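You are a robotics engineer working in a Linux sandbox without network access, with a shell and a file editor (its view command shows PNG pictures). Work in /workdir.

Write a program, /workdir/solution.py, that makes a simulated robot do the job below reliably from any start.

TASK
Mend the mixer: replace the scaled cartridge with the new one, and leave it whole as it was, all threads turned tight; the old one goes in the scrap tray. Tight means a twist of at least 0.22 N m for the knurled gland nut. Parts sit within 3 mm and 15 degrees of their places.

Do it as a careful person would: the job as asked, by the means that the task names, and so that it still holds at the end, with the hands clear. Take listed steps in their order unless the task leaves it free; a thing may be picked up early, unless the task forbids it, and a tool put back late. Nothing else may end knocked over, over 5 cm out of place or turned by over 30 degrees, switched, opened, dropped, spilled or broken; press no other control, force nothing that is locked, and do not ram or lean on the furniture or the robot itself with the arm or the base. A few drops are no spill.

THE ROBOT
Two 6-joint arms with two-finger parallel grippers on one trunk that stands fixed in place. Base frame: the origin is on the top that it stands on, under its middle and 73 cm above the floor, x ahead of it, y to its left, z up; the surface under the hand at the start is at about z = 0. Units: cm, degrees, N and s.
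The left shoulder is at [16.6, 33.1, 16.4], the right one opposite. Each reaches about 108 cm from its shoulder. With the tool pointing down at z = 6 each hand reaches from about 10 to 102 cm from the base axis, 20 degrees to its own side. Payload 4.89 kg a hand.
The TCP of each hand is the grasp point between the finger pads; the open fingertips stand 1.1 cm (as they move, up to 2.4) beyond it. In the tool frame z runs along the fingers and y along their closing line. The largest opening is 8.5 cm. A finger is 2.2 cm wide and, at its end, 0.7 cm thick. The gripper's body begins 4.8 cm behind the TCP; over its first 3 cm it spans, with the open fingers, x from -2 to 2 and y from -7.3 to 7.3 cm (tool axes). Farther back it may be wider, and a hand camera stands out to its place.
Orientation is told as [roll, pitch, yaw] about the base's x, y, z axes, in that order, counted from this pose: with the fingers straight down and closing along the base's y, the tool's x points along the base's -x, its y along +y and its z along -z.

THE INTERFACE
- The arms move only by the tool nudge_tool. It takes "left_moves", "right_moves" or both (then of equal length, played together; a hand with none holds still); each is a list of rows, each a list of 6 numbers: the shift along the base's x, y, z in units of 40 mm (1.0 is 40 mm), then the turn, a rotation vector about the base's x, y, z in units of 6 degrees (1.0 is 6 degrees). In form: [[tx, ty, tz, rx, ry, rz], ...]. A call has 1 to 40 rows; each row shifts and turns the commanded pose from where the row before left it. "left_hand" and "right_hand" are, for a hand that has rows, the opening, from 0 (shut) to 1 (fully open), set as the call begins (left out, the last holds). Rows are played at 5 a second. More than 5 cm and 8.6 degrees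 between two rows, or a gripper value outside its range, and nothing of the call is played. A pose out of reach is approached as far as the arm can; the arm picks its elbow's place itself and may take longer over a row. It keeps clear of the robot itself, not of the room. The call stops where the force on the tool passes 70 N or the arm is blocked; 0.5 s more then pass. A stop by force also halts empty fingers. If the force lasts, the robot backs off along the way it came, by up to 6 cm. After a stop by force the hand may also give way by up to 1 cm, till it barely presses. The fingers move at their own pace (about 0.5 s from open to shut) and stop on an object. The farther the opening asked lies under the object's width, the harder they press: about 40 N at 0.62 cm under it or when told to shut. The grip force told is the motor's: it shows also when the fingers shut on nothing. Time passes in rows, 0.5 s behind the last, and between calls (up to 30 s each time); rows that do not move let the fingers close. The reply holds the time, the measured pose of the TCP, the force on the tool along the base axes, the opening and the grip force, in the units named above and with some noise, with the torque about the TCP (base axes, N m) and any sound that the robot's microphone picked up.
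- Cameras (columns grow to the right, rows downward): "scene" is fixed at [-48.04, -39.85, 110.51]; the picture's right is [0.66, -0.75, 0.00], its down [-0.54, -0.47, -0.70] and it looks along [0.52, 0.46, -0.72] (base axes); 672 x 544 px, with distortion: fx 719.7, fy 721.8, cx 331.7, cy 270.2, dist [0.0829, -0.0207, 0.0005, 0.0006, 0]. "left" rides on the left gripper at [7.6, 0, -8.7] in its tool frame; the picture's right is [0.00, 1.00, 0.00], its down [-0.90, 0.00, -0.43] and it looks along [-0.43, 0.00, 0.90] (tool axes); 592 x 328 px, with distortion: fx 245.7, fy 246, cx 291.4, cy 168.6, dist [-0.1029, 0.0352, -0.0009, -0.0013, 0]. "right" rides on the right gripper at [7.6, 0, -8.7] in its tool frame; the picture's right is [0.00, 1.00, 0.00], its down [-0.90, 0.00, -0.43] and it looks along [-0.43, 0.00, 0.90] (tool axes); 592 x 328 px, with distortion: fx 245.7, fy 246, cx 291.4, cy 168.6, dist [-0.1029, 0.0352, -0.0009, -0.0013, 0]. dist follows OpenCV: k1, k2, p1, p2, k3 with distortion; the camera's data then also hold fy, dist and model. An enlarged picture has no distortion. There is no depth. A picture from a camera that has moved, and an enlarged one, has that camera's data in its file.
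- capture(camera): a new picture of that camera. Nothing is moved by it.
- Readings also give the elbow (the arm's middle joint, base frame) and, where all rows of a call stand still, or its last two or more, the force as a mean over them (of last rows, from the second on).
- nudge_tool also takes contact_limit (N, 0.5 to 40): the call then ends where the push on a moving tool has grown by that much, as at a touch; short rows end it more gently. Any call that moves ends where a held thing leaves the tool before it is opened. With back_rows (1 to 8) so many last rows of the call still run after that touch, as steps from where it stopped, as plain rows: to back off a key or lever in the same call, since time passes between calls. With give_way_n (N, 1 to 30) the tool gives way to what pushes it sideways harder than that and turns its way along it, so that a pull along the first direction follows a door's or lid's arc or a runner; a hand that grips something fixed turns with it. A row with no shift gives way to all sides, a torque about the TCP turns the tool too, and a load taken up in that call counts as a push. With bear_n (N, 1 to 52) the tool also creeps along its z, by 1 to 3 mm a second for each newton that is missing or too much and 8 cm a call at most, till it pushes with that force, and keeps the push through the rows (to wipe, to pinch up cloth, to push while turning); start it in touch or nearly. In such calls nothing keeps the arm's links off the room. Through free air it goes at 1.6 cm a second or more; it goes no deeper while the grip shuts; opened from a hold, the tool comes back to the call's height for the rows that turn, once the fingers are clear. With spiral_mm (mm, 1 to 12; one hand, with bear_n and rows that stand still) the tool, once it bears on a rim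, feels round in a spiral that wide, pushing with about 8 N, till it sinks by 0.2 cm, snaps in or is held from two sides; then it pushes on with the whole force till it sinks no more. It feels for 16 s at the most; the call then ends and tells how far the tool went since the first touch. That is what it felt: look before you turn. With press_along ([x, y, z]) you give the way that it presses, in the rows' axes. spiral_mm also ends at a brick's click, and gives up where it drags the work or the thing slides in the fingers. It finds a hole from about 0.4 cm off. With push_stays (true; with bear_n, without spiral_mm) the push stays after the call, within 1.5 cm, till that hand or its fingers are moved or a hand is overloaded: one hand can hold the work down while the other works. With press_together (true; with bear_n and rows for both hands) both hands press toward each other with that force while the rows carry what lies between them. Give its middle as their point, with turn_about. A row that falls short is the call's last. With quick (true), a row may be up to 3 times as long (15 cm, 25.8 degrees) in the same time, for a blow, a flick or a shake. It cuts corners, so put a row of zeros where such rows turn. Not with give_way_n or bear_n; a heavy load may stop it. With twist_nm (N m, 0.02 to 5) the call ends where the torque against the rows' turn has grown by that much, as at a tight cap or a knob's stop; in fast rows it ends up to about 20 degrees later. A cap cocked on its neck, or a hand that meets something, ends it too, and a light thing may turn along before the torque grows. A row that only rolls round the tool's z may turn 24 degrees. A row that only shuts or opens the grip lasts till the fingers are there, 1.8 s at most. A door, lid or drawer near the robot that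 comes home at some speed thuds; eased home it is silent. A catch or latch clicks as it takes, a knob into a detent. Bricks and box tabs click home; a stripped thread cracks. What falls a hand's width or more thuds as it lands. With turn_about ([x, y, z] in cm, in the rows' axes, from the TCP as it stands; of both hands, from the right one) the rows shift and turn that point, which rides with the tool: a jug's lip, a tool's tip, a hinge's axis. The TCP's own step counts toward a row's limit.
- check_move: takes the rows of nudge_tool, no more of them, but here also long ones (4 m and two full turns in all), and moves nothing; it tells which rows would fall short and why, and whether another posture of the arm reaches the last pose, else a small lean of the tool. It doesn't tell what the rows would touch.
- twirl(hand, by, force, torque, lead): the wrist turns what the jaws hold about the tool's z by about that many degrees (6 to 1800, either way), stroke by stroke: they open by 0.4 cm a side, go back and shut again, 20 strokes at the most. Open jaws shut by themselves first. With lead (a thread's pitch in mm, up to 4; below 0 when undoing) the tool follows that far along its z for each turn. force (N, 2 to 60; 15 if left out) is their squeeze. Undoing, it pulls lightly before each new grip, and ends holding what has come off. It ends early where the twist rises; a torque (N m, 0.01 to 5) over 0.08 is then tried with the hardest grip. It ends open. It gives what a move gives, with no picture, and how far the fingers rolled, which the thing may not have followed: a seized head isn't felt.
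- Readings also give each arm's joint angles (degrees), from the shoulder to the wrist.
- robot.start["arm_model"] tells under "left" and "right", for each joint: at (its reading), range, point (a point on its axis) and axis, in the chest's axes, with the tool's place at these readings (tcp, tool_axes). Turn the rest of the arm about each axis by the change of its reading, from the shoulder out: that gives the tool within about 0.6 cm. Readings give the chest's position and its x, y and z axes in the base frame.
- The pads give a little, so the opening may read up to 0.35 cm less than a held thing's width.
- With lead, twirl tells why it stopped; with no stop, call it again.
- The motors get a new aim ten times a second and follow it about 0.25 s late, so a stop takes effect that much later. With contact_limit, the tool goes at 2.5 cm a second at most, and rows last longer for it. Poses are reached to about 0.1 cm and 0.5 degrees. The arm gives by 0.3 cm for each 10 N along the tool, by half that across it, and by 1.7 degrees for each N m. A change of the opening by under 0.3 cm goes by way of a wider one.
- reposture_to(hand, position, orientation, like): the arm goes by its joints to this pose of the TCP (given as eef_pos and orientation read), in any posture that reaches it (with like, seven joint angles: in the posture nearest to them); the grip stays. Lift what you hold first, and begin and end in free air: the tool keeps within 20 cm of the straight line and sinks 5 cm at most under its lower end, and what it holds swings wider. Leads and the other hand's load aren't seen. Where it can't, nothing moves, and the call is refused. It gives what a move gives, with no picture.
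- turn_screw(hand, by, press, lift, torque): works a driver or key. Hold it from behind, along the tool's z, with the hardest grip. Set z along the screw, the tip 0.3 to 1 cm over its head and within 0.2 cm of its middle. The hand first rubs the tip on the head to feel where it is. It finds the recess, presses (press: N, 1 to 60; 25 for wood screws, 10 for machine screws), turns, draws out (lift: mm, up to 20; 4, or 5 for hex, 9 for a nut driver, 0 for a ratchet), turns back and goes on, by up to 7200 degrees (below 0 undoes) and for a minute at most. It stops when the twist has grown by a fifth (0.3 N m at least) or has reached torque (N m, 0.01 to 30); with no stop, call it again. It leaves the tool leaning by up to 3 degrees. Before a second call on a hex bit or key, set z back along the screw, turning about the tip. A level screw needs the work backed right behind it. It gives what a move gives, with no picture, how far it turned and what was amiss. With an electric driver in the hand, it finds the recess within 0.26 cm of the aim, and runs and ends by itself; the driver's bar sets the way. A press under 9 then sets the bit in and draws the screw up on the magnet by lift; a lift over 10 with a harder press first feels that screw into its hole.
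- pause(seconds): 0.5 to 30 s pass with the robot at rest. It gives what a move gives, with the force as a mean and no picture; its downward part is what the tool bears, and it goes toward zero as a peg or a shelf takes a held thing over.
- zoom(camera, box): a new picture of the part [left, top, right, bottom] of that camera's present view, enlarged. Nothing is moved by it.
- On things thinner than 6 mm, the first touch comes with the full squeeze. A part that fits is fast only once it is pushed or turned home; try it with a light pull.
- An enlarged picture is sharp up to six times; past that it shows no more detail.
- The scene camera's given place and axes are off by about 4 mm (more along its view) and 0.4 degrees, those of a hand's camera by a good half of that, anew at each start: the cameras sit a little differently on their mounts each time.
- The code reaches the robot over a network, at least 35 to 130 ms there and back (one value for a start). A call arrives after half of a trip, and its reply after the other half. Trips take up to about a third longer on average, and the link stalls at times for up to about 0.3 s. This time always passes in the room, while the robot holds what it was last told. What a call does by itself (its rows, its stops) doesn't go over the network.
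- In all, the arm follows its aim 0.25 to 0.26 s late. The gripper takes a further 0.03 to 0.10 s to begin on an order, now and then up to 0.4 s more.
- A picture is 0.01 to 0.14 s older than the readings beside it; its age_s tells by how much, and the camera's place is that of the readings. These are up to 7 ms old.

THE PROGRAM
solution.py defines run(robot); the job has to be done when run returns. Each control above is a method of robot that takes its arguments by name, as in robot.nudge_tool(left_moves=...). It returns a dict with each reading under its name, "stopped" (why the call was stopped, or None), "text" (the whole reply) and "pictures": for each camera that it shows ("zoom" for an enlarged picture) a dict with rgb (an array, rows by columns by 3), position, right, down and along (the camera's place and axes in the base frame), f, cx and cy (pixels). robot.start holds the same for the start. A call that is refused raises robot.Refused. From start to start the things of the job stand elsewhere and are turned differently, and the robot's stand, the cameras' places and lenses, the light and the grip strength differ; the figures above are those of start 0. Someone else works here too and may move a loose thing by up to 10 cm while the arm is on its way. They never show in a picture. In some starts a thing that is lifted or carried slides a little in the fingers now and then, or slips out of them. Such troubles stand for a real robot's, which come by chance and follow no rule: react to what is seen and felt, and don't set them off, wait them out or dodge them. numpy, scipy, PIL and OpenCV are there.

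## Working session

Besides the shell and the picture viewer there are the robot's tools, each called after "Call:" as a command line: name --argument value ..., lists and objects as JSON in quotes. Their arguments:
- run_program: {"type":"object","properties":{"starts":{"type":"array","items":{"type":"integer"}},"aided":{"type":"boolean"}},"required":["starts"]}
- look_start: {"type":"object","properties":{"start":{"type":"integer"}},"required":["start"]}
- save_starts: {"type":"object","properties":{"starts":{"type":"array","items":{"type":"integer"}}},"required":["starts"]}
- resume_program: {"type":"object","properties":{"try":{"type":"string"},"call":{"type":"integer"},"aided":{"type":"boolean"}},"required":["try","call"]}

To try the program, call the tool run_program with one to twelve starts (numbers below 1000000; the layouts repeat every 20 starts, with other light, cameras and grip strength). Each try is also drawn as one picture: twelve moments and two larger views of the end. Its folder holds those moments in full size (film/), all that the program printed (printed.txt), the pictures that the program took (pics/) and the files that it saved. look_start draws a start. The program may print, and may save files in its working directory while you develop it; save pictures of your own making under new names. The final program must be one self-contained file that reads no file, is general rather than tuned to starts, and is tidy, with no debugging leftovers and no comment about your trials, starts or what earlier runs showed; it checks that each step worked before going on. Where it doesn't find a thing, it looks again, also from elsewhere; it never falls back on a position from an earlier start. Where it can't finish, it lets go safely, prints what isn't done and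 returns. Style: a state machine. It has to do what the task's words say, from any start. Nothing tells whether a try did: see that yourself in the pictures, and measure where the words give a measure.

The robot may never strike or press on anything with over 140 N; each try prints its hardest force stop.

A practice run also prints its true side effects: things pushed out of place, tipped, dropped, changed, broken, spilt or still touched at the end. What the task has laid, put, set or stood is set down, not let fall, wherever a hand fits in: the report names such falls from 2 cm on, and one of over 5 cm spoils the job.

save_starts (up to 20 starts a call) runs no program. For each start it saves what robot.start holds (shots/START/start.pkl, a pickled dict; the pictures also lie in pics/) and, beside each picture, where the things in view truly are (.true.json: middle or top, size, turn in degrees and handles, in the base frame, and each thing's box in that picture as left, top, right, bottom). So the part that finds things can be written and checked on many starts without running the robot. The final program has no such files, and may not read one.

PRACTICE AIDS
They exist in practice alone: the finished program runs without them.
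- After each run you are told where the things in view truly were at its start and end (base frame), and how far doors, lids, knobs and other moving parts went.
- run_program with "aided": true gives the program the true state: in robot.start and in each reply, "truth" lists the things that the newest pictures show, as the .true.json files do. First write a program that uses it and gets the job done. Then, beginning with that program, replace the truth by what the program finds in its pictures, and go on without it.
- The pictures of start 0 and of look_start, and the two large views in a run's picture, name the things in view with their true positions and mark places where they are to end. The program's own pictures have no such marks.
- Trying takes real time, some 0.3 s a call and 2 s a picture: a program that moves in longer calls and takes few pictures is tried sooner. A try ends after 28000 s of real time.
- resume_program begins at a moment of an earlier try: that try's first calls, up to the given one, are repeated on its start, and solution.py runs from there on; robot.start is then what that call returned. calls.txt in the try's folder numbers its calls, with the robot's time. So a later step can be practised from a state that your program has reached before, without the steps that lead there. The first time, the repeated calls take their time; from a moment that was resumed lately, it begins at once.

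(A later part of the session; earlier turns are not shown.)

Call:
run_program --starts '[220,221,222,223,224,226,229,231,232,234,236,239]' --aided true

```text
start 220: the program ran to its end; ended at 758 s after 572 calls; force stops 0; side effects: none; picture: runs/030_start220/film.png
truly, at the start (base frame, cm): new cartridge middle [9.2, 16.3, 3.2], turned 48.0 degrees; mixer lever middle [22.0, 20.0, 10.0], turned -90.0 degrees; chrome dome middle [24.0, 20.0, 6.9], turned -90.0 degrees; scrap tray top [25.0, -1.6, 0.4], turned 17.0 degrees; mixer leaflet middle [51.1, 28.3, 13.3], turned -95.0 degrees; scrap tray middle [25.0, -1.6, 1.3], turned 17.0 degrees
truly, at the end (base frame, cm): mixer lever middle [22.0, 20.0, 10.0], turned -90.0 degrees; chrome dome middle [24.0, 20.0, 6.9], turned -84.0 degrees; scaled cartridge middle [24.9, -1.4, 3.6], turned -88.0 degrees; scrap tray top [25.0, -1.6, 0.4], turned 17.0 degrees; mixer leaflet middle [51.2, 28.3, 13.3], turned -94.0 degrees; scrap tray middle [25.0, -1.6, 1.3], turned 17.0 degrees
[572] Done: the mixer is whole with its new cartridge, and the scaled one is in the tray.
[572] t 757.6 real 1171 extra: reco:nut-tab#134 sear:nut-tab#137 ap gr li se sear:nut-tab#165 ap gr li se re ch reco:ring-mix#286 sear:ring-mix#289 ap gr li in reco:nut-mix#332 sear:nut-mix#335 ap gr li sear:nut-mix#361 ap gr li se re ch appr:nut-mix#389 grip:nut-mix#396 lift:nut-mix#399 in re ch reco:dome-mix#514 sear:dome-mix#517 ap gr li in

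start 221: the program ran to its end; ended at 770 s after 588 calls; force stops 0; side effects: none; picture: runs/030_start221/film.png
truly, at the start (base frame, cm): new cartridge middle [30.3, 0.4, 3.2], turned -23.0 degrees; mixer lever middle [22.0, 10.0, 10.0], turned -90.0 degrees; chrome dome middle [24.0, 10.0, 6.9], turned -90.0 degrees; mixer leaflet middle [49.1, 6.5, 13.3], turned -100.0 degrees
truly, at the end (base frame, cm): mixer lever middle [22.1, 10.0, 10.0], turned -90.0 degrees; chrome dome middle [24.0, 10.0, 6.9], turned 45.0 degrees; scaled cartridge middle [20.5, -5.5, 3.6], turned -148.0 degrees; scrap tray top [20.2, -5.8, 0.4], turned -106.0 degrees; mixer leaflet middle [49.1, 6.5, 13.3], turned -100.0 degrees; scrap tray middle [20.2, -5.8, 1.3], turned -106.0 degrees
[588] Done: the mixer is whole with its new cartridge, and the scaled one is in the tray.
[588] t 770.2 real 1132 extra: reco:lever-tab#61 sear:lever-tab#64 ap ap gr li se reco:dome-tab#113 sear:dome-tab#116 ap gr li se sear:dome-tab#145 ap gr li se re ch reco:ring-tab#247 sear:ring-tab#250 reco:scaled-tra#266 sear:scaled-tra#269 ap gr li ap gr li se re ch reco:lever-mix#526 sear:lever-mix#529 ap gr li ap gr li re ch

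start 222: the program ran to its end; ended at 774 s after 619 calls; force stops 0; side effects: none; picture: runs/030_start222/film.png
truly, at the start (base frame, cm): new cartridge middle [30.2, 32.4, 3.2], turned 69.0 degrees; mixer lever middle [32.0, 20.0, 10.0], turned -90.0 degrees; chrome dome middle [34.0, 20.0, 6.9], turned -90.0 degrees; scrap tray top [18.8, 4.2, 0.4], turned 100.0 degrees; mixer leaflet middle [54.5, 21.1, 13.3], turned -76.0 degrees; scrap tray middle [18.8, 4.2, 1.3], turned 100.0 degrees
truly, at the end (base frame, cm): new cartridge middle [34.0, 20.0, 7.2], turned -92.0 degrees; mixer lever middle [32.0, 20.0, 10.0], turned -90.0 degrees; chrome dome middle [34.0, 20.0, 6.9], turned -87.0 degrees; scaled cartridge middle [18.9, 4.0, 3.6], turned -88.0 degrees; mixer leaflet middle [54.5, 21.1, 13.3], turned -76.0 degrees; scrap tray middle [18.8, 4.2, 1.3], turned 100.0 degrees
[619] Done: the mixer is whole with its new cartridge, and the scaled one is in the tray.
[619] t 774.5 real 1176 extra: reco:nut-tab#130 sear:nut-tab#133 ap gr un li se reco:nut-mix#289 sear:nut-mix#292 ap gr li in sc ti reco:dome-mix#561 sear:dome-mix#564 ap gr li in

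start 223: the program ran to its end; ended at 414 s after 275 calls; force stops 0; side effects: none; picture: runs/030_start223/film.png
truly, at the start (base frame, cm): new cartridge middle [32.2, -2.4, 3.2], turned 123.0 degrees; mixer lever middle [32.0, 15.0, 10.0], turned -90.0 degrees; chrome dome middle [34.0, 15.0, 6.9], turned -90.0 degrees; scrap tray top [24.5, -13.9, 0.4], turned -55.0 degrees; mixer leaflet middle [55.2, 19.3, 13.3], turned -74.0 degrees
truly, at the end (base frame, cm): new cartridge middle [32.2, -2.4, 3.2], turned 123.0 degrees; pressure ring middle [16.3, 16.8, 0.4], turned -86.0 degrees; mixer lever middle [21.6, 5.0, 1.1], turned -91.0 degrees; knurled gland nut middle [40.9, 1.0, 1.5], turned -111.0 degrees; chrome dome middle [22.4, 22.0, 1.9], turned -118.0 degrees; scaled cartridge middle [43.9, 18.1, 1.3], turned 37.0 degrees; scrap tray top [24.5, -13.9, 0.4], turned -55.0 degrees; mixer leaflet middle [55.2, 19.3, 13.3], turned -74.0 degrees
[274] Gave up: step APPROACH failed 14 times.
[275] Not done: scaled cartridge in the scrap tray; new cartridge fitted to the mixer; pressure ring fitted to the mixer; gland nut fitted to the mixer; dome fitted to the mixer; lever fitted to the mixer.
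[275] t 413.6 real 633 extra: reco:lever-tab#62 sear:lever-tab#65 reco:dome-tab#85 sear:dome-tab#88 reco:ring-tab#156 sear:ring-tab#159 reco:scaled-tra#176 sear:scaled-tra#179 ap gr li reco:scaled-tra#194 sear:scaled-tra#197 ap sear:scaled-tra#206 appr:scaled-tra#215 sear:scaled-tra#215 appr:scaled-tra#224 sear:scaled-tra#224 appr:scaled-tra#238 sear:scaled-tra#238 appr:scaled-tra#242 sear:scaled-tra#242 appr:scaled-tra#246 sear:scaled-tra#246 appr:scaled-tra#250 sear:scaled-tra#250 appr:scaled-tra#254 sear:scaled-tra#254 appr:scaled-tra#258 sear:scaled-tra#258 appr:scaled-tra#262 sear:scaled-tra#262 appr:scaled-tra#266 sear:scaled-tra#266 appr:scaled-tra#270 sear:scaled-tra#270

start 224: the program ran to its end; ended at 565 s after 445 calls; force stops 0; side effects: none; picture: runs/030_start224/film.png
truly, at the start (base frame, cm): new cartridge middle [12.4, -7.9, 3.2], turned -108.0 degrees; mixer lever middle [27.0, 10.0, 10.0], turned -90.0 degrees; chrome dome middle [29.0, 10.0, 6.9], turned -90.0 degrees; mixer leaflet middle [56.4, 0.1, 13.3], turned -88.0 degrees; scrap tray middle [28.6, -5.0, 1.3], turned 8.0 degrees
truly, at the end (base frame, cm): mixer lever middle [27.0, 10.0, 10.0], turned -90.0 degrees; chrome dome middle [29.0, 10.0, 6.9], turned -90.0 degrees; scaled cartridge middle [28.4, -5.0, 3.6], turned -88.0 degrees; scrap tray top [28.6, -5.0, 0.4], turned 8.0 degrees; scrap tray middle [28.6, -5.0, 1.3], turned 8.0 degrees; mixer leaflet middle [56.4, 0.1, 13.3], turned -88.0 degrees
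[445] Done: the mixer is whole with its new cartridge, and the scaled one is in the tray.
[445] t 565.5 real 870 extra: reco:ring-tab#153 sear:ring-tab#156 ap gr li reco:ring-mix#247 sear:ring-mix#250 ap gr li in

start 226: the program ran to its end; ended at 1219 s after 978 calls; force stops 0; side effects: none; picture: runs/030_start226/film.png
truly, at the start (base frame, cm): new cartridge middle [14.9, 3.9, 3.2], turned -138.0 degrees; mixer lever middle [22.0, 20.0, 10.0], turned -90.0 degrees; chrome dome middle [24.0, 20.0, 6.9], turned -90.0 degrees; scrap tray top [27.2, -2.4, 0.4], turned 5.0 degrees; mixer leaflet middle [45.9, 20.9, 13.3], turned -88.0 degrees; scrap tray middle [27.2, -2.4, 1.3], turned 5.0 degrees
truly, at the end (base frame, cm): mixer lever middle [22.1, 20.0, 10.0], turned -90.0 degrees; chrome dome middle [24.0, 20.0, 6.9], turned 21.0 degrees; scaled cartridge middle [27.5, -2.5, 3.6], turned -89.0 degrees; scrap tray top [27.2, -2.5, 0.4], turned 5.0 degrees; mixer leaflet middle [46.0, 20.9, 13.3], turned -88.0 degrees; scrap tray middle [27.2, -2.5, 1.3], turned 5.0 degrees
[978] Done: the mixer is whole with its new cartridge, and the scaled one is in the tray.
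[978] t 1219.0 real 1788 extra: reco:lever-tab#59 sear:lever-tab#62 ap gr li se sear:lever-tab#92 ap gr li se re ch sear:lever-tab#119 appr:lever-tab#125 grip:lever-tab#131 lift:lever-tab#134 set_:lever-tab#137 re ch reco:dome-tab#165 sear:dome-tab#168 ap gr li se reco:nut-tab#238 sear:nut-tab#241 ap gr li se reco:new-mix#332 sear:new-mix#335 ap gr li sear:new-mix#363 ap gr li se re ch appr:new-mix#397 grip:new-mix#404 lift:new-mix#407 in re ch reco:nut-mix#465 sear:nut-mix#468 ap gr li in sc ti sc ti scre:nut-mix#826 tigh:nut-mix#831 ap ap

start 229: the program ran to its end; ended at 324 s after 166 calls; force stops 0; side effects: none; picture: runs/030_start229/film.png
truly, at the start (base frame, cm): new cartridge middle [24.0, -29.6, 3.2], turned -174.0 degrees; mixer lever middle [27.0, 5.0, 10.0], turned -90.0 degrees; chrome dome middle [29.0, 5.0, 6.9], turned -90.0 degrees; scrap tray top [34.5, -26.9, 0.4], turned -87.0 degrees; mixer leaflet middle [53.3, 9.3, 13.3], turned -100.0 degrees; scrap tray middle [34.5, -26.9, 1.3], turned -87.0 degrees
truly, at the end (base frame, cm): new cartridge middle [24.0, -29.6, 3.2], turned -174.0 degrees; mixer lever middle [30.6, -10.0, 1.1], turned -120.0 degrees; chrome dome middle [29.0, 5.0, 6.9], turned -90.0 degrees; scaled cartridge middle [29.0, 5.0, 7.2], turned -90.0 degrees; scrap tray top [34.5, -26.9, 0.4], turned -87.0 degrees; scrap tray middle [34.5, -26.9, 1.3], turned -87.0 degrees; mixer leaflet middle [53.3, 9.3, 13.3], turned -100.0 degrees
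[165] Gave up: step APPROACH failed 14 times.
[166] Not done: lever standing on the table; dome standing on the table; gland nut standing on the table; pressure ring standing on the table; scaled cartridge in the scrap tray; new cartridge fitted to the mixer; pressure ring fitted to the mixer; gland nut fitted to the mixer; dome fitted to the mixer; lever fitted to the mixer.
[166] t 324.5 real 451 extra: reco:lever-tab#59 sear:lever-tab#62 ap gr li se sear:lever-tab#89 ap appr:lever-tab#100 appr:lever-tab#105 appr:lever-tab#112 appr:lever-tab#117 appr:lever-tab#124 appr:lever-tab#129 appr:lever-tab#136 appr:lever-tab#141 appr:lever-tab#148 appr:lever-tab#153 appr:lever-tab#160

start 231: the program ran to its end; ended at 547 s after 419 calls; force stops 0; side effects: none; picture: runs/030_start231/film.png
truly, at the start (base frame, cm): mixer lever middle [32.0, 5.0, 10.0], turned -90.0 degrees; chrome dome middle [34.0, 5.0, 6.9], turned -90.0 degrees; mixer leaflet middle [54.7, 9.6, 13.3], turned -94.0 degrees; scrap tray middle [33.5, -22.1, 1.3], turned -170.0 degrees
truly, at the end (base frame, cm): mixer lever middle [32.1, 5.0, 10.0], turned -90.0 degrees; chrome dome middle [34.0, 5.0, 6.9], turned -90.0 degrees; scaled cartridge middle [33.5, -21.9, 3.6], turned -88.0 degrees; scrap tray top [33.5, -22.1, 0.4], turned -170.0 degrees; mixer leaflet middle [54.7, 9.6, 13.3], turned -94.0 degrees; scrap tray middle [33.5, -22.1, 1.3], turned -170.0 degrees
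[419] Done: the mixer is whole with its new cartridge, and the scaled one is in the tray.
[419] t 547.0 real 820 extra: reco:scaled-tra#185 sear:scaled-tra#188

start 232: the program ran to its end; ended at 1106 s after 1328 calls; force stops 0; side effects: none; picture: runs/030_start232/film.png
truly, at the start (base frame, cm): new cartridge middle [44.9, 18.1, 3.2], turned 87.0 degrees; mixer lever middle [32.0, 15.0, 10.0], turned -90.0 degrees; chrome dome middle [34.0, 15.0, 6.9], turned -90.0 degrees; scrap tray top [32.2, -14.1, 0.4], turned -79.0 degrees; mixer leaflet middle [59.2, 22.1, 13.3], turned -93.0 degrees; scrap tray middle [32.2, -14.1, 1.3], turned -79.0 degrees
truly, at the end (base frame, cm): new cartridge middle [34.0, 15.0, 7.2], turned 90.0 degrees; mixer lever middle [17.0, 21.7, 1.1], turned -111.0 degrees; chrome dome middle [34.0, 15.0, 6.9], turned -87.0 degrees; scaled cartridge middle [32.4, -14.0, 3.6], turned -88.0 degrees; scrap tray top [32.2, -14.1, 0.4], turned -79.0 degrees; scrap tray middle [32.2, -14.1, 1.3], turned -79.0 degrees; mixer leaflet middle [59.2, 22.1, 13.3], turned -93.0 degrees
[1327] Gave up: step SEARCH failed 14 times.
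[1328] While letting go: a place is out of reach.
[1328] Not done: lever fitted to the mixer.
[1328] t 1105.5 real 1873 extra: reco:new-mix#200 sear:new-mix#203 ap gr li sear:new-mix#229 ap gr li se re ch appr:new-mix#268 grip:new-mix#275 lift:new-mix#278 in re ch sc ti sc ti reco:dome-mix#614 sear:dome-mix#617 ap ap sear:dome-mix#630 appr:dome-mix#635 appr:dome-mix#639 appr:dome-mix#644 gr sear:dome-mix#654 appr:dome-mix#659 appr:dome-mix#663 gr sear:dome-mix#673 appr:dome-mix#678 grip:dome-mix#684 li in reco:lever-mix#723 sear:lever-mix#726 ap gr li sear:lever-mix#763 ap gr li se re ch appr:lever-mix#792 sear:lever-mix#907 sear:lever-mix#942 sear:lever-mix#977 sear:lever-mix#1012 sear:lever-mix#1047 sear:lever-mix#1082 sear:lever-mix#1117 sear:lever-mix#1152 sear:lever-mix#1187 sear:lever-mix#1222 sear:lever-mix#1257 sear:lever-mix#1292

start 234: the program ran to its end; ended at 754 s after 544 calls; force stops 0; side effects: none; picture: runs/030_start234/film.png
truly, at the start (base frame, cm): new cartridge middle [30.2, -4.8, 3.2], turned -47.0 degrees; mixer lever middle [27.0, 10.0, 10.0], turned -90.0 degrees; chrome dome middle [29.0, 10.0, 6.9], turned -90.0 degrees; scrap tray top [17.5, -13.4, 0.4], turned 131.0 degrees; mixer leaflet middle [52.4, 9.9, 13.3], turned -78.0 degrees
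truly, at the end (base frame, cm): mixer lever middle [27.1, 10.0, 10.0], turned -90.0 degrees; chrome dome middle [29.0, 10.0, 6.9], turned -90.0 degrees; scaled cartridge middle [17.4, -13.1, 3.6], turned 54.0 degrees; scrap tray top [17.5, -13.4, 0.4], turned 131.0 degrees; mixer leaflet middle [52.4, 9.9, 13.3], turned -78.0 degrees; scrap tray middle [17.5, -13.4, 1.3], turned 131.0 degrees
[544] Done: the mixer is whole with its new cartridge, and the scaled one is in the tray.
[544] t 754.3 real 1102 extra: reco:dome-tab#87 sear:dome-tab#90 reco:nut-tab#134 sear:nut-tab#137 reco:scaled-tra#178 sear:scaled-tra#181 ap gr li se reco:new-mix#224 sear:new-mix#227 ap gr li sear:new-mix#253 ap gr li se re ch appr:new-mix#281 grip:new-mix#288 lift:new-mix#291 re ch reco:ring-mix#320 sear:ring-mix#323 ap gr li reco:nut-mix#371 sear:nut-mix#374 ap gr li in

start 236: the program ran to its end; ended at 301 s after 212 calls; force stops 0; side effects: none; picture: runs/030_start236/film.png
truly, at the start (base frame, cm): new cartridge middle [31.0, 12.4, 3.2], turned -164.0 degrees; mixer lever middle [22.0, 5.0, 10.0], turned -90.0 degrees; chrome dome middle [24.0, 5.0, 6.9], turned -90.0 degrees; mixer leaflet middle [47.1, 2.7, 13.3], turned -88.0 degrees
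truly, at the end (base frame, cm): new cartridge middle [31.0, 12.4, 3.2], turned -164.0 degrees; pressure ring middle [24.0, 4.9, 8.9], turned -99.0 degrees; mixer lever middle [21.0, 19.1, 1.1], turned -90.0 degrees; knurled gland nut middle [29.0, 25.0, 1.5], turned -119.0 degrees; chrome dome middle [31.0, -8.9, 1.9], turned -90.0 degrees; scaled cartridge middle [24.0, 5.0, 7.2], turned -91.0 degrees; scrap tray top [20.1, -16.0, 0.4], turned -61.0 degrees; mixer leaflet middle [47.1, 2.7, 13.3], turned -88.0 degrees; scrap tray middle [20.1, -16.0, 1.3], turned -61.0 degrees
[211] Gave up: step APPROACH failed 14 times.
[212] Not done: pressure ring standing on the table; scaled cartridge in the scrap tray; new cartridge fitted to the mixer; pressure ring fitted to the mixer; gland nut fitted to the mixer; dome fitted to the mixer; lever fitted to the mixer.
[212] t 300.9 real 424 extra: reco:dome-tab#87 sear:dome-tab#90 reco:nut-tab#136 sear:nut-tab#139 ap gr li se ap ap appr:ring-tab#175 appr:ring-tab#178 appr:ring-tab#181 appr:ring-tab#186 appr:ring-tab#190 appr:ring-tab#193 appr:ring-tab#196 appr:ring-tab#199 appr:ring-tab#202 appr:ring-tab#205 appr:ring-tab#208

start 239: the program ran to its end; ended at 857 s after 620 calls; force stops 0; side effects: none; picture: runs/030_start239/film.png
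truly, at the start (base frame, cm): new cartridge middle [40.4, 5.2, 3.2], turned 158.0 degrees; mixer lever middle [32.0, 20.0, 10.0], turned -90.0 degrees; chrome dome middle [34.0, 20.0, 6.9], turned -90.0 degrees; scrap tray top [31.4, -8.7, 0.4], turned -52.0 degrees; mixer leaflet middle [58.1, 14.5, 13.3], turned -84.0 degrees; scrap tray middle [31.4, -8.7, 1.3], turned -52.0 degrees
truly, at the end (base frame, cm): mixer lever middle [32.0, 19.9, 10.0], turned -90.0 degrees; chrome dome middle [34.0, 20.0, 6.9], turned -90.0 degrees; scaled cartridge middle [31.4, -8.6, 3.6], turned -90.0 degrees; scrap tray top [31.4, -8.7, 0.4], turned -52.0 degrees; mixer leaflet middle [58.1, 14.5, 13.3], turned -84.0 degrees; scrap tray middle [31.4, -8.7, 1.3], turned -52.0 degrees
[620] Done: the mixer is whole with its new cartridge, and the scaled one is in the tray.
[620] t 856.9 real 1250 extra: reco:lever-tab#64 sear:lever-tab#67 reco:nut-tab#130 sear:nut-tab#133 ap gr un li reco:lever-mix#461 sear:lever-mix#464 ap gr reco:lever-mix#502 sear:lever-mix#505 ap appr:lever-mix#521 appr:lever-mix#526 gr li sear:lever-mix#566 appr:lever-mix#571 grip:lever-mix#577 li se re ch appr:lever-mix#594 grip:lever-mix#601 lift:lever-mix#604 in re ch
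```

```bash
cd /workdir; for s in 236 229; do echo ==== $s; grep -h "^## " runs/030_start$s/log.txt | cut -c1-175 | sed -n '/FORCED/,$p' | tail -75 | head -60; done
```

```text
==== 236
## FORCED DROP dome [31.02 -8.92  4.77] set_down_dome-tab
## RECOVER dome-tab 1 t 103.9
## SEARCH dome-tab 1 t 109.7
##    find_resting dome 0.84 foot [31.04 -8.92  0.  ] tilt 0 yaw 0 | err [ 0.04 -0.02  0.05] tilt 0 dyaw 0 (1.6s)
##    find_resting dome 0.47 foot [26.26 -2.56  3.06] tilt 79 yaw 99 | err [-4.81  8.25  1.54] tilt 0 dyaw -0 (2.3s)
##    find_resting dome 0.54 foot [21.72 -2.48  2.73] tilt 78 yaw 86 | err [-9.24  8.32  1.24] tilt 0 dyaw 0 (2.2s)
## APPROACH nut-tab 1 t 111.0
##    find_on_mixer nut 0.77 foot [23.99  5.    5.48] tilt 0 yaw 0 | err [-0.01  0.    0.07] tilt 0 dyaw 0 (0.1s)
##    find_on_mixer nut 0.74 foot [23.99  4.99  5.46] tilt 0 yaw 0 | err [-0.01 -0.02  0.06] tilt 0 dyaw 0 (0.1s)
## GRIP nut-tab 1 t 122.2
## UNSCREW nut-tab 1 t 127.8
## LIFT nut-tab 1 t 177.3
##    find_in_hand nut 0.72 foot [24.09  4.99 13.06] tilt 0 yaw -146 | err [ 0.   -0.01  0.05] tilt 0 dyaw -0 (0.2s)
## SET_DOWN nut-tab 1 t 180.3
## FORCED DROP nut [24.43  6.27 15.89] set_down_nut-tab
## RECOVER nut-tab 1 t 182.8
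## SEARCH nut-tab 1 t 187.3
##    find_on_mixer nut 0.73 foot [23.91  4.75  7.7 ] tilt 32 yaw -4 | err [ 0.01 -0.02  0.07] tilt 32 dyaw 0 (1.6s)
## APPROACH nut-tab 2 t 188.6
##    find_on_mixer nut 0.72 foot [23.88  4.77  7.75] tilt 32 yaw -1 | err [-0.02  0.01  0.12] tilt 32 dyaw 0 (1.7s)
##    find_on_mixer nut 0.70 foot [23.9   4.75  7.71] tilt 32 yaw -2 | err [-0.   -0.01  0.08] tilt 32 dyaw -0 (1.7s)
## GRIP nut-tab 2 t 198.3
## LIFT nut-tab 2 t 206.3
##    find_in_hand nut 0.73 foot [23.86  4.75 13.71] tilt 32 yaw -2 | err [-0.05 -0.02  0.08] tilt 32 dyaw -0 (0.2s)
## SET_DOWN nut-tab 2 t 209.3
##    find_in_hand nut 0.73 foot [28.83 25.07 13.35] tilt 0 yaw 143 | err [ 0.04 -0.03  0.04] tilt 0 dyaw -0 (0.2s)
## RELEASE nut-tab 1 t 221.4
## CHECK nut-tab 1 t 223.9
##    refit nut 0.82 foot [28.97 24.97  0.  ] tilt 0 yaw 143 | err [-0.03 -0.03 -0.  ] tilt 0 dyaw -0 (0.3s)
## APPROACH ring-tab 1 t 223.9
##    find_on_mixer ring 0.70 foot [24.    5.06  8.64] tilt 24 yaw -2 | err [-0.03  0.01  0.08] tilt 25 dyaw 0 (1.2s)
## APPROACH ring-tab 2 t 232.5
##    find_on_mixer ring 0.61 foot [24.    4.98  9.38] tilt 0 yaw 0 | err [-0.    0.08  0.86] tilt 25 dyaw 0 (0.1s)
## APPROACH ring-tab 3 t 237.6
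##    find_on_mixer ring 0.72 foot [24.04  5.06  8.59] tilt 24 yaw -2 | err [0.01 0.02 0.04] tilt 25 dyaw -0 (1.4s)
## APPROACH ring-tab 4 t 241.7
##    find_on_mixer ring 0.62 foot [24.    4.98  9.44] tilt 0 yaw 0 | err [-0.    0.08  0.92] tilt 25 dyaw 0 (0.1s)
## APPROACH ring-tab 5 t 247.0
##    find_on_mixer ring 0.72 foot [24.06  5.06  8.57] tilt 24 yaw -2 | err [0.03 0.01 0.01] tilt 25 dyaw -0 (1.4s)
## APPROACH ring-tab 6 t 251.0
##    find_on_mixer ring 0.68 foot [24.05  5.07  8.75] tilt 24 yaw 0 | err [0.03 0.02 0.2 ] tilt 25 dyaw 0 (1.5s)
##    find_on_mixer ring 0.60 foot [24.01  4.98  8.49] tilt 0 yaw 0 | err [ 0.01  0.08 -0.03] tilt 25 dyaw 0 (0.1s)
## APPROACH ring-tab 7 t 259.8
##    find_on_mixer ring 0.72 foot [24.03  5.05  8.61] tilt 24 yaw -1 | err [0.   0.   0.06] tilt 25 dyaw -0 (1.5s)
## APPROACH ring-tab 8 t 264.8
##    find_on_mixer ring 0.64 foot [24.01  4.98  8.67] tilt 0 yaw 0 | err [0.01 0.08 0.15] tilt 25 dyaw 0 (0.1s)
## APPROACH ring-tab 9 t 270.7
##    find_on_mixer ring 0.73 foot [24.02  5.09  8.61] tilt 24 yaw -2 | err [-0.01  0.03  0.05] tilt 25 dyaw 0 (1.5s)
## APPROACH ring-tab 10 t 274.9
##    find_on_mixer ring 0.62 foot [24.    4.98  9.42] tilt 0 yaw 0 | err [0.   0.08 0.9 ] tilt 25 dyaw 0 (0.1s)
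## APPROACH ring-tab 11 t 280.3
##    find_on_mixer ring 0.71 foot [23.97  5.06  8.64] tilt 24 yaw -2 | err [-0.06  0.01  0.09] tilt 25 dyaw 0 (1.5s)
## APPROACH ring-tab 12 t 284.4
##    find_on_mixer ring 0.63 foot [24.    4.98  9.36] tilt 0 yaw 0 | err [-0.    0.08  0.84] tilt 25 dyaw 0 (0.1s)
## APPROACH ring-tab 13 t 289.8
##    find_on_mixer ring 0.72 foot [24.02  5.08  8.61] tilt 24 yaw -2 | err [-0.01  0.03  0.06] tilt 25 dyaw -0 (1.5s)
## APPROACH ring-tab 14 t 293.9
##    find_on_mixer ring 0.63 foot [24.01  4.98  8.61] tilt 0 yaw 0 | err [0.01 0.08 0.09] tilt 25 dyaw 0 (0.1s)
## Gave up: step APPROACH failed 14 times.
## RETIRE ring-tab 0 t 299.3
==== 229
## FORCED DROP lever [28.79 -5.36 15.77] set_down_lever-tab
## RECOVER lever-tab 1 t 74.0
## SEARCH lever-tab 1 t 78.4
##    find_resting lever 0.75 foot [36.56 -0.03  2.14] tilt 180 yaw 170 | err [-0.04 -0.08 -0.03] tilt 180 dyaw 180 (2.6s)
##    find_resting lever 0.00 None (2.7s)
## APPROACH lever-tab 2 t 79.7
##    refit lever 0.85 foot [36.54 -0.    2.14] tilt 180 yaw 170 | err [-0.06 -0.02 -0.03] tilt 180 dyaw -180 (0.2s)
##    find_resting lever 0.85 foot [36.54 -0.    2.14] tilt 180 yaw 170 | err [-0.06 -0.02 -0.03] tilt 180 dyaw -180 (2.9s)
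##    refit lever 0.73 foot [36.58 -0.    2.14] tilt 180 yaw 170 | err [-0.02 -0.03 -0.03] tilt 180 dyaw -180 (0.2s)
##    find_resting lever 0.73 foot [36.58 -0.    2.14] tilt 180 yaw 170 | err [-0.02 -0.03 -0.03] tilt 180 dyaw -180 (3.2s)
## GRIP lever-tab 2 t 93.0
## LIFT lever-tab 2 t 101.7
##    find_in_hand lever 0.70 foot [36.48 -0.17 15.24] tilt 180 yaw 171 | err [-0.02  0.01 -0.03] tilt 180 dyaw 180 (0.1s)
## SET_DOWN lever-tab 2 t 105.5
##    find_in_hand lever 0.70 foot [28.88 -9.15 15.5 ] tilt 180 yaw 150 | err [ 0.04 -0.02 -0.07] tilt 180 dyaw 180 (0.1s)
## RELEASE lever-tab 1 t 113.8
## CHECK lever-tab 1 t 116.2
## SEARCH lever-tab 2 t 116.2
##    find_resting lever 0.88 foot [28.95 -8.98  2.14] tilt 180 yaw 152 | err [ 0.05  0.1  -0.03] tilt 180 dyaw -178 (3.3s)
## APPROACH lever-tab 3 t 119.4
##    refit lever 0.70 foot [28.99 -9.    2.14] tilt 180 yaw 150 | err [ 0.06  0.04 -0.03] tilt 180 dyaw -180 (0.2s)
##    find_resting lever 0.70 foot [28.99 -8.99  2.14] tilt 180 yaw 149 | err [ 0.05  0.03 -0.03] tilt 180 dyaw 179 (3.4s)
##    refit lever 0.61 foot [28.96 -9.    2.14] tilt 180 yaw 155 | err [ 0.12  0.2  -0.03] tilt 180 dyaw -175 (0.2s)
##    find_resting lever 0.66 foot [28.96 -9.01  2.14] tilt 180 yaw 53 | err [-2.79 -0.56 -0.03] tilt 180 dyaw 83 (3.0s)
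## APPROACH lever-tab 4 t 134.0
##    refit lever 0.39 foot [28.97 -9.02  2.14] tilt 180 yaw 42 | err [-3.07 -0.31 -0.03] tilt 180 dyaw 72 (0.2s)
##    find_resting lever 0.76 foot [28.97 -9.02  2.14] tilt 180 yaw 152 | err [ 0.07  0.07 -0.03] tilt 180 dyaw -178 (2.9s)
## APPROACH lever-tab 5 t 148.6
##    refit lever 0.68 foot [28.94 -9.01  2.14] tilt 180 yaw 153 | err [ 0.07  0.12 -0.03] tilt 180 dyaw -177 (0.2s)
##    find_resting lever 0.69 foot [28.94 -9.01  2.14] tilt 180 yaw 155 | err [ 0.1   0.19 -0.03] tilt 180 dyaw -175 (3.2s)
##    refit lever 0.61 foot [28.99 -8.95  2.14] tilt 180 yaw 156 | err [ 0.14  0.25 -0.03] tilt 180 dyaw -174 (0.2s)
##    find_resting lever 0.64 foot [28.98 -8.96  2.14] tilt 180 yaw 61 | err [-2.57 -0.64 -0.03] tilt 180 dyaw 91 (3.2s)
## APPROACH lever-tab 6 t 167.7
##    refit lever 0.38 foot [28.97 -9.02  2.14] tilt 180 yaw 49 | err [-2.9  -0.47 -0.03] tilt 180 dyaw 79 (0.3s)
##    find_resting lever 0.73 foot [28.97 -9.02  2.14] tilt 180 yaw 151 | err [ 0.06  0.06 -0.03] tilt 180 dyaw -179 (3.4s)
## APPROACH lever-tab 7 t 182.4
##    refit lever 0.67 foot [28.97 -8.97  2.14] tilt 180 yaw 154 | err [ 0.1   0.18 -0.03] tilt 180 dyaw -176 (0.2s)
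##    find_resting lever 0.69 foot [28.96 -8.98  2.14] tilt 180 yaw 150 | err [ 0.04  0.07 -0.03] tilt 180 dyaw -180 (2.4s)
##    refit lever 0.60 foot [29.   -8.93  2.14] tilt 180 yaw 156 | err [ 0.16  0.27 -0.03] tilt 180 dyaw -174 (0.2s)
##    find_resting lever 0.61 foot [29.   -8.94  2.14] tilt 180 yaw 64 | err [-2.46 -0.67 -0.03] tilt 180 dyaw 94 (3.2s)
## APPROACH lever-tab 8 t 201.4
##    refit lever 0.38 foot [28.93 -9.02  2.14] tilt 180 yaw 52 | err [-2.86 -0.53 -0.03] tilt 180 dyaw 82 (0.2s)
##    find_resting lever 0.73 foot [28.94 -9.01  2.14] tilt 180 yaw 151 | err [ 0.03  0.07 -0.03] tilt 180 dyaw -179 (3.0s)
## APPROACH lever-tab 9 t 216.5
##    refit lever 0.71 foot [28.96 -9.    2.14] tilt 180 yaw 150 | err [ 0.04  0.05 -0.03] tilt 180 dyaw -180 (0.3s)
##    find_resting lever 0.71 foot [28.96 -8.99  2.14] tilt 180 yaw 155 | err [ 0.1   0.18 -0.03] tilt 180 dyaw -175 (3.2s)
##    refit lever 0.62 foot [28.99 -8.96  2.14] tilt 180 yaw 156 | err [ 0.15  0.24 -0.03] tilt 180 dyaw -174 (0.2s)
##    find_resting lever 0.65 foot [28.99 -8.97  2.14] tilt 180 yaw 59 | err [-2.6  -0.62 -0.03] tilt 180 dyaw 89 (3.0s)
## APPROACH lever-tab 10 t 235.9
##    refit lever 0.37 foot [28.96 -9.02  2.14] tilt 180 yaw 49 | err [-2.91 -0.47 -0.03] tilt 180 dyaw 79 (0.2s)
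##    find_resting lever 0.71 foot [28.96 -9.01  2.14] tilt 180 yaw 151 | err [ 0.05  0.06 -0.03] tilt 180 dyaw -179 (3.4s)
## APPROACH lever-tab 11 t 250.4
##    refit lever 0.70 foot [28.95 -9.    2.14] tilt 180 yaw 150 | err [ 0.02  0.04 -0.03] tilt 180 dyaw 180 (0.2s)
##    find_resting lever 0.70 foot [28.95 -8.99  2.14] tilt 180 yaw 155 | err [ 0.09  0.18 -0.03] tilt 180 dyaw -175 (3.5s)
##    refit lever 0.61 foot [28.99 -8.96  2.14] tilt 180 yaw 155 | err [ 0.14  0.23 -0.03] tilt 180 dyaw -175 (0.3s)
##    find_resting lever 0.66 foot [28.98 -8.97  2.14] tilt 180 yaw 57 | err [-2.66 -0.59 -0.03] tilt 180 dyaw 87 (3.3s)
## APPROACH lever-tab 12 t 270.5
##    refit lever 0.38 foot [28.97 -9.04  2.14] tilt 180 yaw 46 | err [-2.97 -0.43 -0.03] tilt 180 dyaw 76 (0.2s)
##    find_resting lever 0.73 foot [28.96 -9.04  2.14] tilt 180 yaw 152 | err [ 0.06  0.05 -0.03] tilt 180 dyaw -178 (3.4s)
## APPROACH lever-tab 13 t 285.3
```

```bash
cd /workdir; echo ==== 223; grep -h "" runs/030_start223/log.txt | cut -c1-220 | sed -n '/## RECOVER scaled-tra 2/,$p' | head -70; echo ==== 232;  grep -h "" runs/030_start232/log.txt | cut -c1-220 | sed -n '/^78[0-9] /,$p' | uniq -c | head -60
```

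```text
==== 223
## RECOVER scaled-tra 2 t 257.1
195 nudge {moves: 1, hand: 0.56} t=258.3 p=[38.8, 24.66, 16.06] o=[-0.2, 14.9, -105.8] F=[-0.4, 0.1, -0.8] T=-0.01 w=4.72 gf=0.0 
196 nudge {moves: 1} t=259.1 p=[38.8, 24.66, 16.06] o=[-0.2, 14.9, -105.8] F=[-0.2, 0.1, 0.4] T=0.01 w=4.72 gf=0.0 
197 pause {seconds: 2} t=261.6 p=[38.8, 24.66, 16.06] o=[-0.2, 14.9, -105.8] F=[-0.1, 0.5, -0.7] T=0.01 w=4.72 gf=0.0 
## SEARCH scaled-tra 2 t 261.6
199 nudge {moves: 7, hand: 1.0} t=263.6 p=[38.49, 23.85, 24.05] o=[-0.2, 0.0, -65.8] F=[0.3, -0.4, -0.9] T=-0.02 w=8.53 gf=0.0 
200 capture search_scaled-tra
201 zoom search_scaled-tra
##    find_resting scaled 0.58 foot [41.97 20.71  1.27] tilt 90 yaw -142 | err [ 0.02  0.08 -0.04] tilt 90 dyaw -89 (4.0s)
202 zoom search_scaled-tra
##    find_on_mixer scaled 0.15 foot [33.98 14.98  3.86] tilt 0 yaw 100 | err [-9.92 -3.12  5.76] tilt 90 dyaw -27 (1.8s)
204 nudge {moves: 16, hand: 1.0} t=273.5 p=[38.59, 23.86, 24.04] o=[-0.5, -0.2, 44.1] F=[-0.1, -0.6, -0.1] T=-0.02 w=8.53 gf=0.1 
205 capture search_scaled-tra
206 zoom search_scaled-tra
##    find_resting scaled 0.64 foot [41.98 20.7   1.31] tilt 91 yaw -143 | err [ 0.07  0.09 -0.04] tilt 90 dyaw -90 (4.2s)
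## APPROACH scaled-tra 3 t 273.5
## SEARCH scaled-tra 3 t 273.5
208 nudge {moves: 12, hand: 1.0} t=281.0 p=[41.92, 20.73, 23.94] o=[-0.1, -0.2, 124.0] F=[-0.3, -0.7, -0.7] T=0.0 w=8.53 gf=0.0 
209 capture search_scaled-tra
210 zoom search_scaled-tra
##    find_resting scaled 0.59 foot [41.95 20.64  1.5 ] tilt 94 yaw -146 | err [ 0.01  0.03 -0.04] tilt 90 dyaw 87 (4.0s)
211 zoom search_scaled-tra
##    find_on_mixer scaled 0.22 foot [33.98 14.98  4.96] tilt 0 yaw -2 | err [-9.92 -3.13  6.86] tilt 90 dyaw 51 (2.0s)
213 nudge {moves: 10, hand: 1.0} t=289.9 p=[41.92, 20.74, 23.98] o=[-0.2, -0.2, -166.0] F=[-0.1, 0.3, 0.3] T=-0.02 w=8.53 gf=0.1 
214 capture search_scaled-tra
215 zoom search_scaled-tra
##    find_resting scaled 0.68 foot [41.98 20.68  1.4 ] tilt 92 yaw -145 | err [ 0.03  0.04 -0.04] tilt 90 dyaw 88 (4.0s)
## APPROACH scaled-tra 4 t 289.9
## SEARCH scaled-tra 4 t 289.9
217 nudge {moves: 35, hand: 1.0} t=301.8 p=[41.94, 20.67, 24.0] o=[-0.1, -0.2, -46.0] F=[0.5, -0.1, -0.1] T=0.05 w=8.53 gf=0.1 
218 capture search_scaled-tra
219 zoom search_scaled-tra
##    find_resting scaled 0.51 foot [41.98 20.65  1.18] tilt 89 yaw 36 | err [ 0.04  0.02 -0.04] tilt 90 dyaw 89 (4.0s)
220 zoom search_scaled-tra
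##    find_on_mixer scaled 0.17 foot [33.97 14.98  3.68] tilt 0 yaw 91 | err [-9.93 -3.12  5.58] tilt 90 dyaw -36 (2.2s)
222 nudge {moves: 5, hand: 1.0} t=310.0 p=[41.98, 20.72, 24.11] o=[-0.1, -0.2, -16.0] F=[0.3, 0.3, -0.1] T=-0.02 w=8.53 gf=0.0 
223 capture search_scaled-tra
224 zoom search_scaled-tra
##    find_resting scaled 0.74 foot [41.95 20.64  1.27] tilt 90 yaw -142 | err [ 0.02  0.02 -0.04] tilt 90 dyaw -89 (3.9s)
## APPROACH scaled-tra 5 t 310.0
## SEARCH scaled-tra 5 t 310.0
226 nudge {moves: 23, hand: 1.0} t=319.4 p=[41.89, 20.69, 24.03] o=[0.0, -0.1, 144.1] F=[0.1, 0.2, 0.0] T=-0.02 w=8.53 gf=0.1 
227 capture search_scaled-tra
228 zoom search_scaled-tra
##    find_resting scaled 0.52 foot [41.95 20.68  1.28] tilt 93 yaw -146 | err [ 0.    0.05 -0.21] tilt 90 dyaw 87 (3.2s)
229 zoom search_scaled-tra
##    find_on_mixer scaled 0.23 foot [33.98 14.97  5.29] tilt 0 yaw 89 | err [-9.92 -3.11  7.19] tilt 90 dyaw -38 (1.9s)
231 nudge {moves: 2, hand: 1.0} t=325.8 p=[41.9, 20.73, 24.0] o=[0.0, -0.1, 134.0] F=[0.6, 0.4, 0.0] T=-0.02 w=8.53 gf=0.0 
232 capture search_scaled-tra
233 zoom search_scaled-tra
##    find_resting scaled 0.52 foot [41.96 20.68  1.34] tilt 94 yaw -146 | err [ 0.01  0.05 -0.16] tilt 90 dyaw 87 (3.8s)
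234 zoom search_scaled-tra
##    find_on_mixer scaled 0.24 foot [33.97 14.99  5.51] tilt 0 yaw 31 | err [-9.92 -3.12  7.41] tilt 90 dyaw 84 (1.5s)
236 nudge {moves: 11, hand: 1.0} t=334.5 p=[29.41, -13.94, 43.86] o=[-0.2, 0.0, 80.4] F=[-0.6, 0.0, 0.6] T=0.02 w=8.53 gf=0.1 
237 capture search_scaled-tra
238 zoom search_scaled-tra
##    find_resting scaled 0.72 foot [41.78 20.67  1.16] tilt 88 yaw -142 | err [-0.22 -0.01 -0.04] tilt 90 dyaw -89 (4.1s)
## APPROACH scaled-tra 6 t 334.5
## SEARCH scaled-tra 6 t 334.5
240 nudge {moves: 23, hand: 1.0} t=344.1 p=[41.67, 20.74, 24.07] o=[-0.1, -0.1, -79.9] F=[-0.2, -0.1, 1.5] T=0.0 w=8.53 gf=0.1 
241 capture search_scaled-tra
242 zoom search_scaled-tra
##    find_resting scaled 0.66 foot [41.95 20.68  1.24] tilt 90 yaw -142 | err [ 0.01  0.05 -0.04] tilt 90 dyaw -89 (3.2s)
## APPROACH scaled-tra 7 t 344.1
## SEARCH scaled-tra 7 t 344.1
244 nudge {moves: 35, hand: 1.0} t=355.2 p=[41.78, 20.67, 24.05] o=[-0.1, -0.2, 160.2] F=[-0.8, 0.2, 0.5] T=0.0 w=8.53 gf=0.1 
245 capture search_scaled-tra
246 zoom search_scaled-tra
##    find_resting scaled 0.74 foot [41.97 20.68  1.46] tilt 94 yaw -146 | err [ 0.01  0.04 -0.04] tilt 90 dyaw 87 (4.0s)
## APPROACH scaled-tra 8 t 355.2
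==== 232
      1 780 nudge {moves: 9} t=1021.0 p=[35.12, 0.65, 16.01] o=[0.0, -29.9, -121.0] F=[0.2, -0.6, -0.8] T=-0.01 w=6.51 gf=31.3 
      1 781 zoom lift_lever-mix
      1 ##    find_in_hand lever 0.56 foot [32.38 -0.06 15.25] tilt 89 yaw 147 | err [ 0.06  0.09 -0.04] tilt 90 dyaw -88 (0.2s)
      1 ## SET_DOWN lever-mix 2 t 1021.0
      1 784 nudge {moves: 33} t=1029.3 p=[17.56, 22.59, 15.97] o=[-0.5, 58.1, 61.0] F=[0.0, -0.4, -0.2] T=0.02 w=6.51 gf=31.4 
      1 785 capture set_down_lever-mix
      1 786 zoom set_down_lever-mix
      1 ##    find_in_hand lever 0.48 foot [18.96 20.92 13.38] tilt 4 yaw -21 | err [-0.09 -0.14 -0.42] tilt 2 dyaw 2 (0.2s)
      1 787 nudge {moves: 8} t=1032.0 p=[17.47, 22.72, 4.4] o=[-1.2, 61.3, 62.0] F=[0.1, -0.4, -0.8] T=0.0 w=6.51 gf=31.4 
      1 788 nudge {moves: 5, contact_limit: 5} t=1033.6 p=[17.48, 22.65, 3.14] o=[-1.2, 61.3, 62.5] F=[-0.6, 0.6, -1.3] T=0.01 w=6.51 gf=31.4 
      1 789 nudge {moves: 18, contact_limit: 4} t=1036.4 p=[17.45, 22.69, 2.17] o=[-1.2, 61.2, 62.5] F=[0.0, 0.7, 0.8] T=0.0 w=6.51 gf=31.9 stopped in row 11 (right hand): CONTACT
      1 ## RELEASE lever-mix 2 t 1036.4
      1 790 nudge {moves: 1, hand: 0.99} t=1037.4 p=[17.42, 22.64, 2.17] o=[-1.2, 61.3, 62.5] F=[-0.2, 1.4, 0.5] T=0.01 w=8.54 gf=0.0 
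      1 791 nudge {moves: 4} t=1038.8 p=[17.37, 22.55, 8.22] o=[0.2, 61.2, 63.7] F=[-0.1, -0.9, 0.0] T=0.0 w=8.54 gf=0.0 
      1 ## CHECK lever-mix 2 t 1038.8
      1 792 zoom check_lever-mix
      1 ##    refit lever 0.60 foot [18.81 21.04  0.  ] tilt 0 yaw -21 | err [-0.    0.02 -0.03] tilt 0 dyaw 0 (0.2s)
      1 ## APPROACH lever-mix 4 t 1038.8
      1    check right hand would fall short: row 1 (row 1: joint 3 at its end (1 is at the shoulder); short by 4.0 cm and 0.0 degrees; another posture of the arm reaches the la
      1    check right hand would fall short: row 1 (row 1: joint 3 at its end (1 is at the shoulder); short by 8.6 cm and 0.0 degrees; another posture of the arm reaches the la
      1    check right hand would fall short: row 1, 2, 3 (row 1: joint 3 at its end (1 is at the shoulder); short by 4.5 cm and 0.0 degrees; another posture of the arm reaches 
      1    check right hand would fall short: row 1, 2, 3 (row 1: joint 3 at its end (1 is at the shoulder); short by 8.0 cm and 0.0 degrees; another posture of the arm reaches 
      1    check right hand would fall short: row 1, 2, 3, 4, 5, 6 (row 1: joint 3 at its end (1 is at the shoulder); short by 6.8 cm and 0.0 degrees; another posture of the arm
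      1    check right hand would fall short: row 1 (row 1: joint 3 at its end (1 is at the shoulder); short by 4.0 cm and 0.0 degrees; another posture of the arm reaches the la
      1    check right hand would fall short: row 1 (row 1: joint 3 at its end (1 is at the shoulder); short by 8.6 cm and 0.0 degrees; another posture of the arm reaches the la
      1    check right hand would fall short: row 1, 2, 3 (row 1: joint 3 at its end (1 is at the shoulder); short by 4.5 cm and 0.0 degrees; another posture of the arm reaches 
      1    check right hand would fall short: row 1, 2, 3 (row 1: joint 3 at its end (1 is at the shoulder); short by 8.0 cm and 0.0 degrees; another posture of the arm reaches 
      1    check right hand would fall short: row 1, 2, 3, 4, 5, 6 (row 1: joint 3 at its end (1 is at the shoulder); short by 6.8 cm and 0.0 degrees; another posture of the arm
      1    check right hand would fall short: row 1 (row 1: joint 3 at its end (1 is at the shoulder); short by 4.0 cm and 0.0 degrees; another posture of the arm reaches the la
      1    check right hand would fall short: row 1 (row 1: joint 3 at its end (1 is at the shoulder); short by 8.6 cm and 0.0 degrees; another posture of the arm reaches the la
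      1    check right hand would fall short: row 1, 2, 3 (row 1: joint 3 at its end (1 is at the shoulder); short by 4.5 cm and 0.0 degrees; another posture of the arm reaches 
      1    check right hand would fall short: row 1, 2, 3 (row 1: joint 3 at its end (1 is at the shoulder); short by 8.0 cm and 0.0 degrees; another posture of the arm reaches 
      1    check right hand would fall short: row 1, 2, 3, 4, 5, 6 (row 1: joint 3 at its end (1 is at the shoulder); short by 6.8 cm and 0.0 degrees; another posture of the arm
      1    check right hand would fall short: row 1 (row 1: joint 3 at its end (1 is at the shoulder); short by 4.0 cm and 0.0 degrees; another posture of the arm reaches the la
      1    check right hand would fall short: row 1 (row 1: joint 3 at its end (1 is at the shoulder); short by 8.6 cm and 0.0 degrees; another posture of the arm reaches the la
      1    check right hand would fall short: row 1, 2, 3 (row 1: joint 3 at its end (1 is at the shoulder); short by 4.5 cm and 0.0 degrees; another posture of the arm reaches 
      1    check right hand would fall short: row 1, 2, 3, 5, 6, 7, 8, 9, 10, 11 (row 1: joint 3 at its end (1 is at the shoulder); short by 8.0 cm and 0.0 degrees; another post
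      1    check right hand would fall short: row 1, 2, 3, 4, 5, 6, 7, 8, 9, 10, 11, 12, 13 (row 1: joint 3 at its end (1 is at the shoulder); short by 6.8 cm and 0.0 degrees; a
      1    check right hand would fall short: row 1 (row 1: joint 3 at its end (1 is at the shoulder); short by 4.0 cm and 0.0 degrees; another posture of the arm reaches the la
      1    check right hand would fall short: row 1 (row 1: joint 3 at its end (1 is at the shoulder); short by 8.6 cm and 0.0 degrees; another posture of the arm reaches the la
      1    check right hand would fall short: row 1, 2, 3 (row 1: joint 3 at its end (1 is at the shoulder); short by 4.5 cm and 0.0 degrees; another posture of the arm reaches 
      1    check right hand would fall short: row 1, 2, 3, 5, 6, 7, 8, 9, 10, 11 (row 1: joint 3 at its end (1 is at the shoulder); short by 8.0 cm and 0.0 degrees; another post
      1    check right hand would fall short: row 1, 2, 3, 4, 5, 6, 7, 8, 9, 10, 11, 12, 13 (row 1: joint 3 at its end (1 is at the shoulder); short by 6.8 cm and 0.0 degrees; a
      1    check right hand would fall short: row 1 (row 1: joint 3 at its end (1 is at the shoulder); short by 4.0 cm and 0.0 degrees; another posture of the arm reaches the la
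      1    check right hand would fall short: row 1 (row 1: joint 3 at its end (1 is at the shoulder); short by 8.6 cm and 0.0 degrees; another posture of the arm reaches the la
      1    check right hand would fall short: row 1, 2, 3 (row 1: joint 3 at its end (1 is at the shoulder); short by 4.5 cm and 0.0 degrees; another posture of the arm reaches 
      1    check right hand would fall short: row 1, 2, 3 (row 1: joint 3 at its end (1 is at the shoulder); short by 8.0 cm and 0.0 degrees; another posture of the arm reaches 
      1    check right hand would fall short: row 1, 2, 3, 4, 5, 6 (row 1: joint 3 at its end (1 is at the shoulder); short by 6.8 cm and 0.0 degrees; another posture of the arm
      1    check right hand would fall short: row 1 (row 1: joint 3 at its end (1 is at the shoulder); short by 4.0 cm and 0.0 degrees; another posture of the arm reaches the la
      1    check right hand would fall short: row 1 (row 1: joint 3 at its end (1 is at the shoulder); short by 8.6 cm and 0.0 degrees; another posture of the arm reaches the la
      1    check right hand would fall short: row 1, 2, 3 (row 1: joint 3 at its end (1 is at the shoulder); short by 4.5 cm and 0.0 degrees; another posture of the arm reaches 
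      1    check right hand would fall short: row 1, 2, 3 (row 1: joint 3 at its end (1 is at the shoulder); short by 8.0 cm and 0.0 degrees; another posture of the arm reaches 
      1    check right hand would fall short: row 1, 2, 3, 4, 5 (row 1: joint 3 at its end (1 is at the shoulder); short by 6.8 cm and 0.0 degrees; another posture of the arm re
      1    check right hand would fall short: row 1 (row 1: joint 3 at its end (1 is at the shoulder); short by 4.0 cm and 0.0 degrees; another posture of the arm reaches the la
      1    check right hand would fall short: row 1 (row 1: joint 3 at its end (1 is at the shoulder); short by 8.6 cm and 0.0 degrees; another posture of the arm reaches the la
      1    check right hand would fall short: row 1, 2, 3 (row 1: joint 3 at its end (1 is at the shoulder); short by 4.5 cm and 0.0 degrees; another posture of the arm reaches 
      1    check right hand would fall short: row 1, 2, 3 (row 1: joint 3 at its end (1 is at the shoulder); short by 8.0 cm and 0.0 degrees; another posture of the arm reaches 
      1    check right hand would fall short: row 1, 2, 3, 4, 5 (row 1: joint 3 at its end (1 is at the shoulder); short by 6.8 cm and 0.0 degrees; another posture of the arm re
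      1    check right hand would fall short: row 1 (row 1: joint 3 at its end (1 is at the shoulder); short by 4.0 cm and 0.0 degrees; another posture of the arm reaches the la
      1    check right hand would fall short: row 1 (row 1: joint 3 at its end (1 is at the shoulder); short by 8.6 cm and 0.0 degrees; another posture of the arm reaches the la
```

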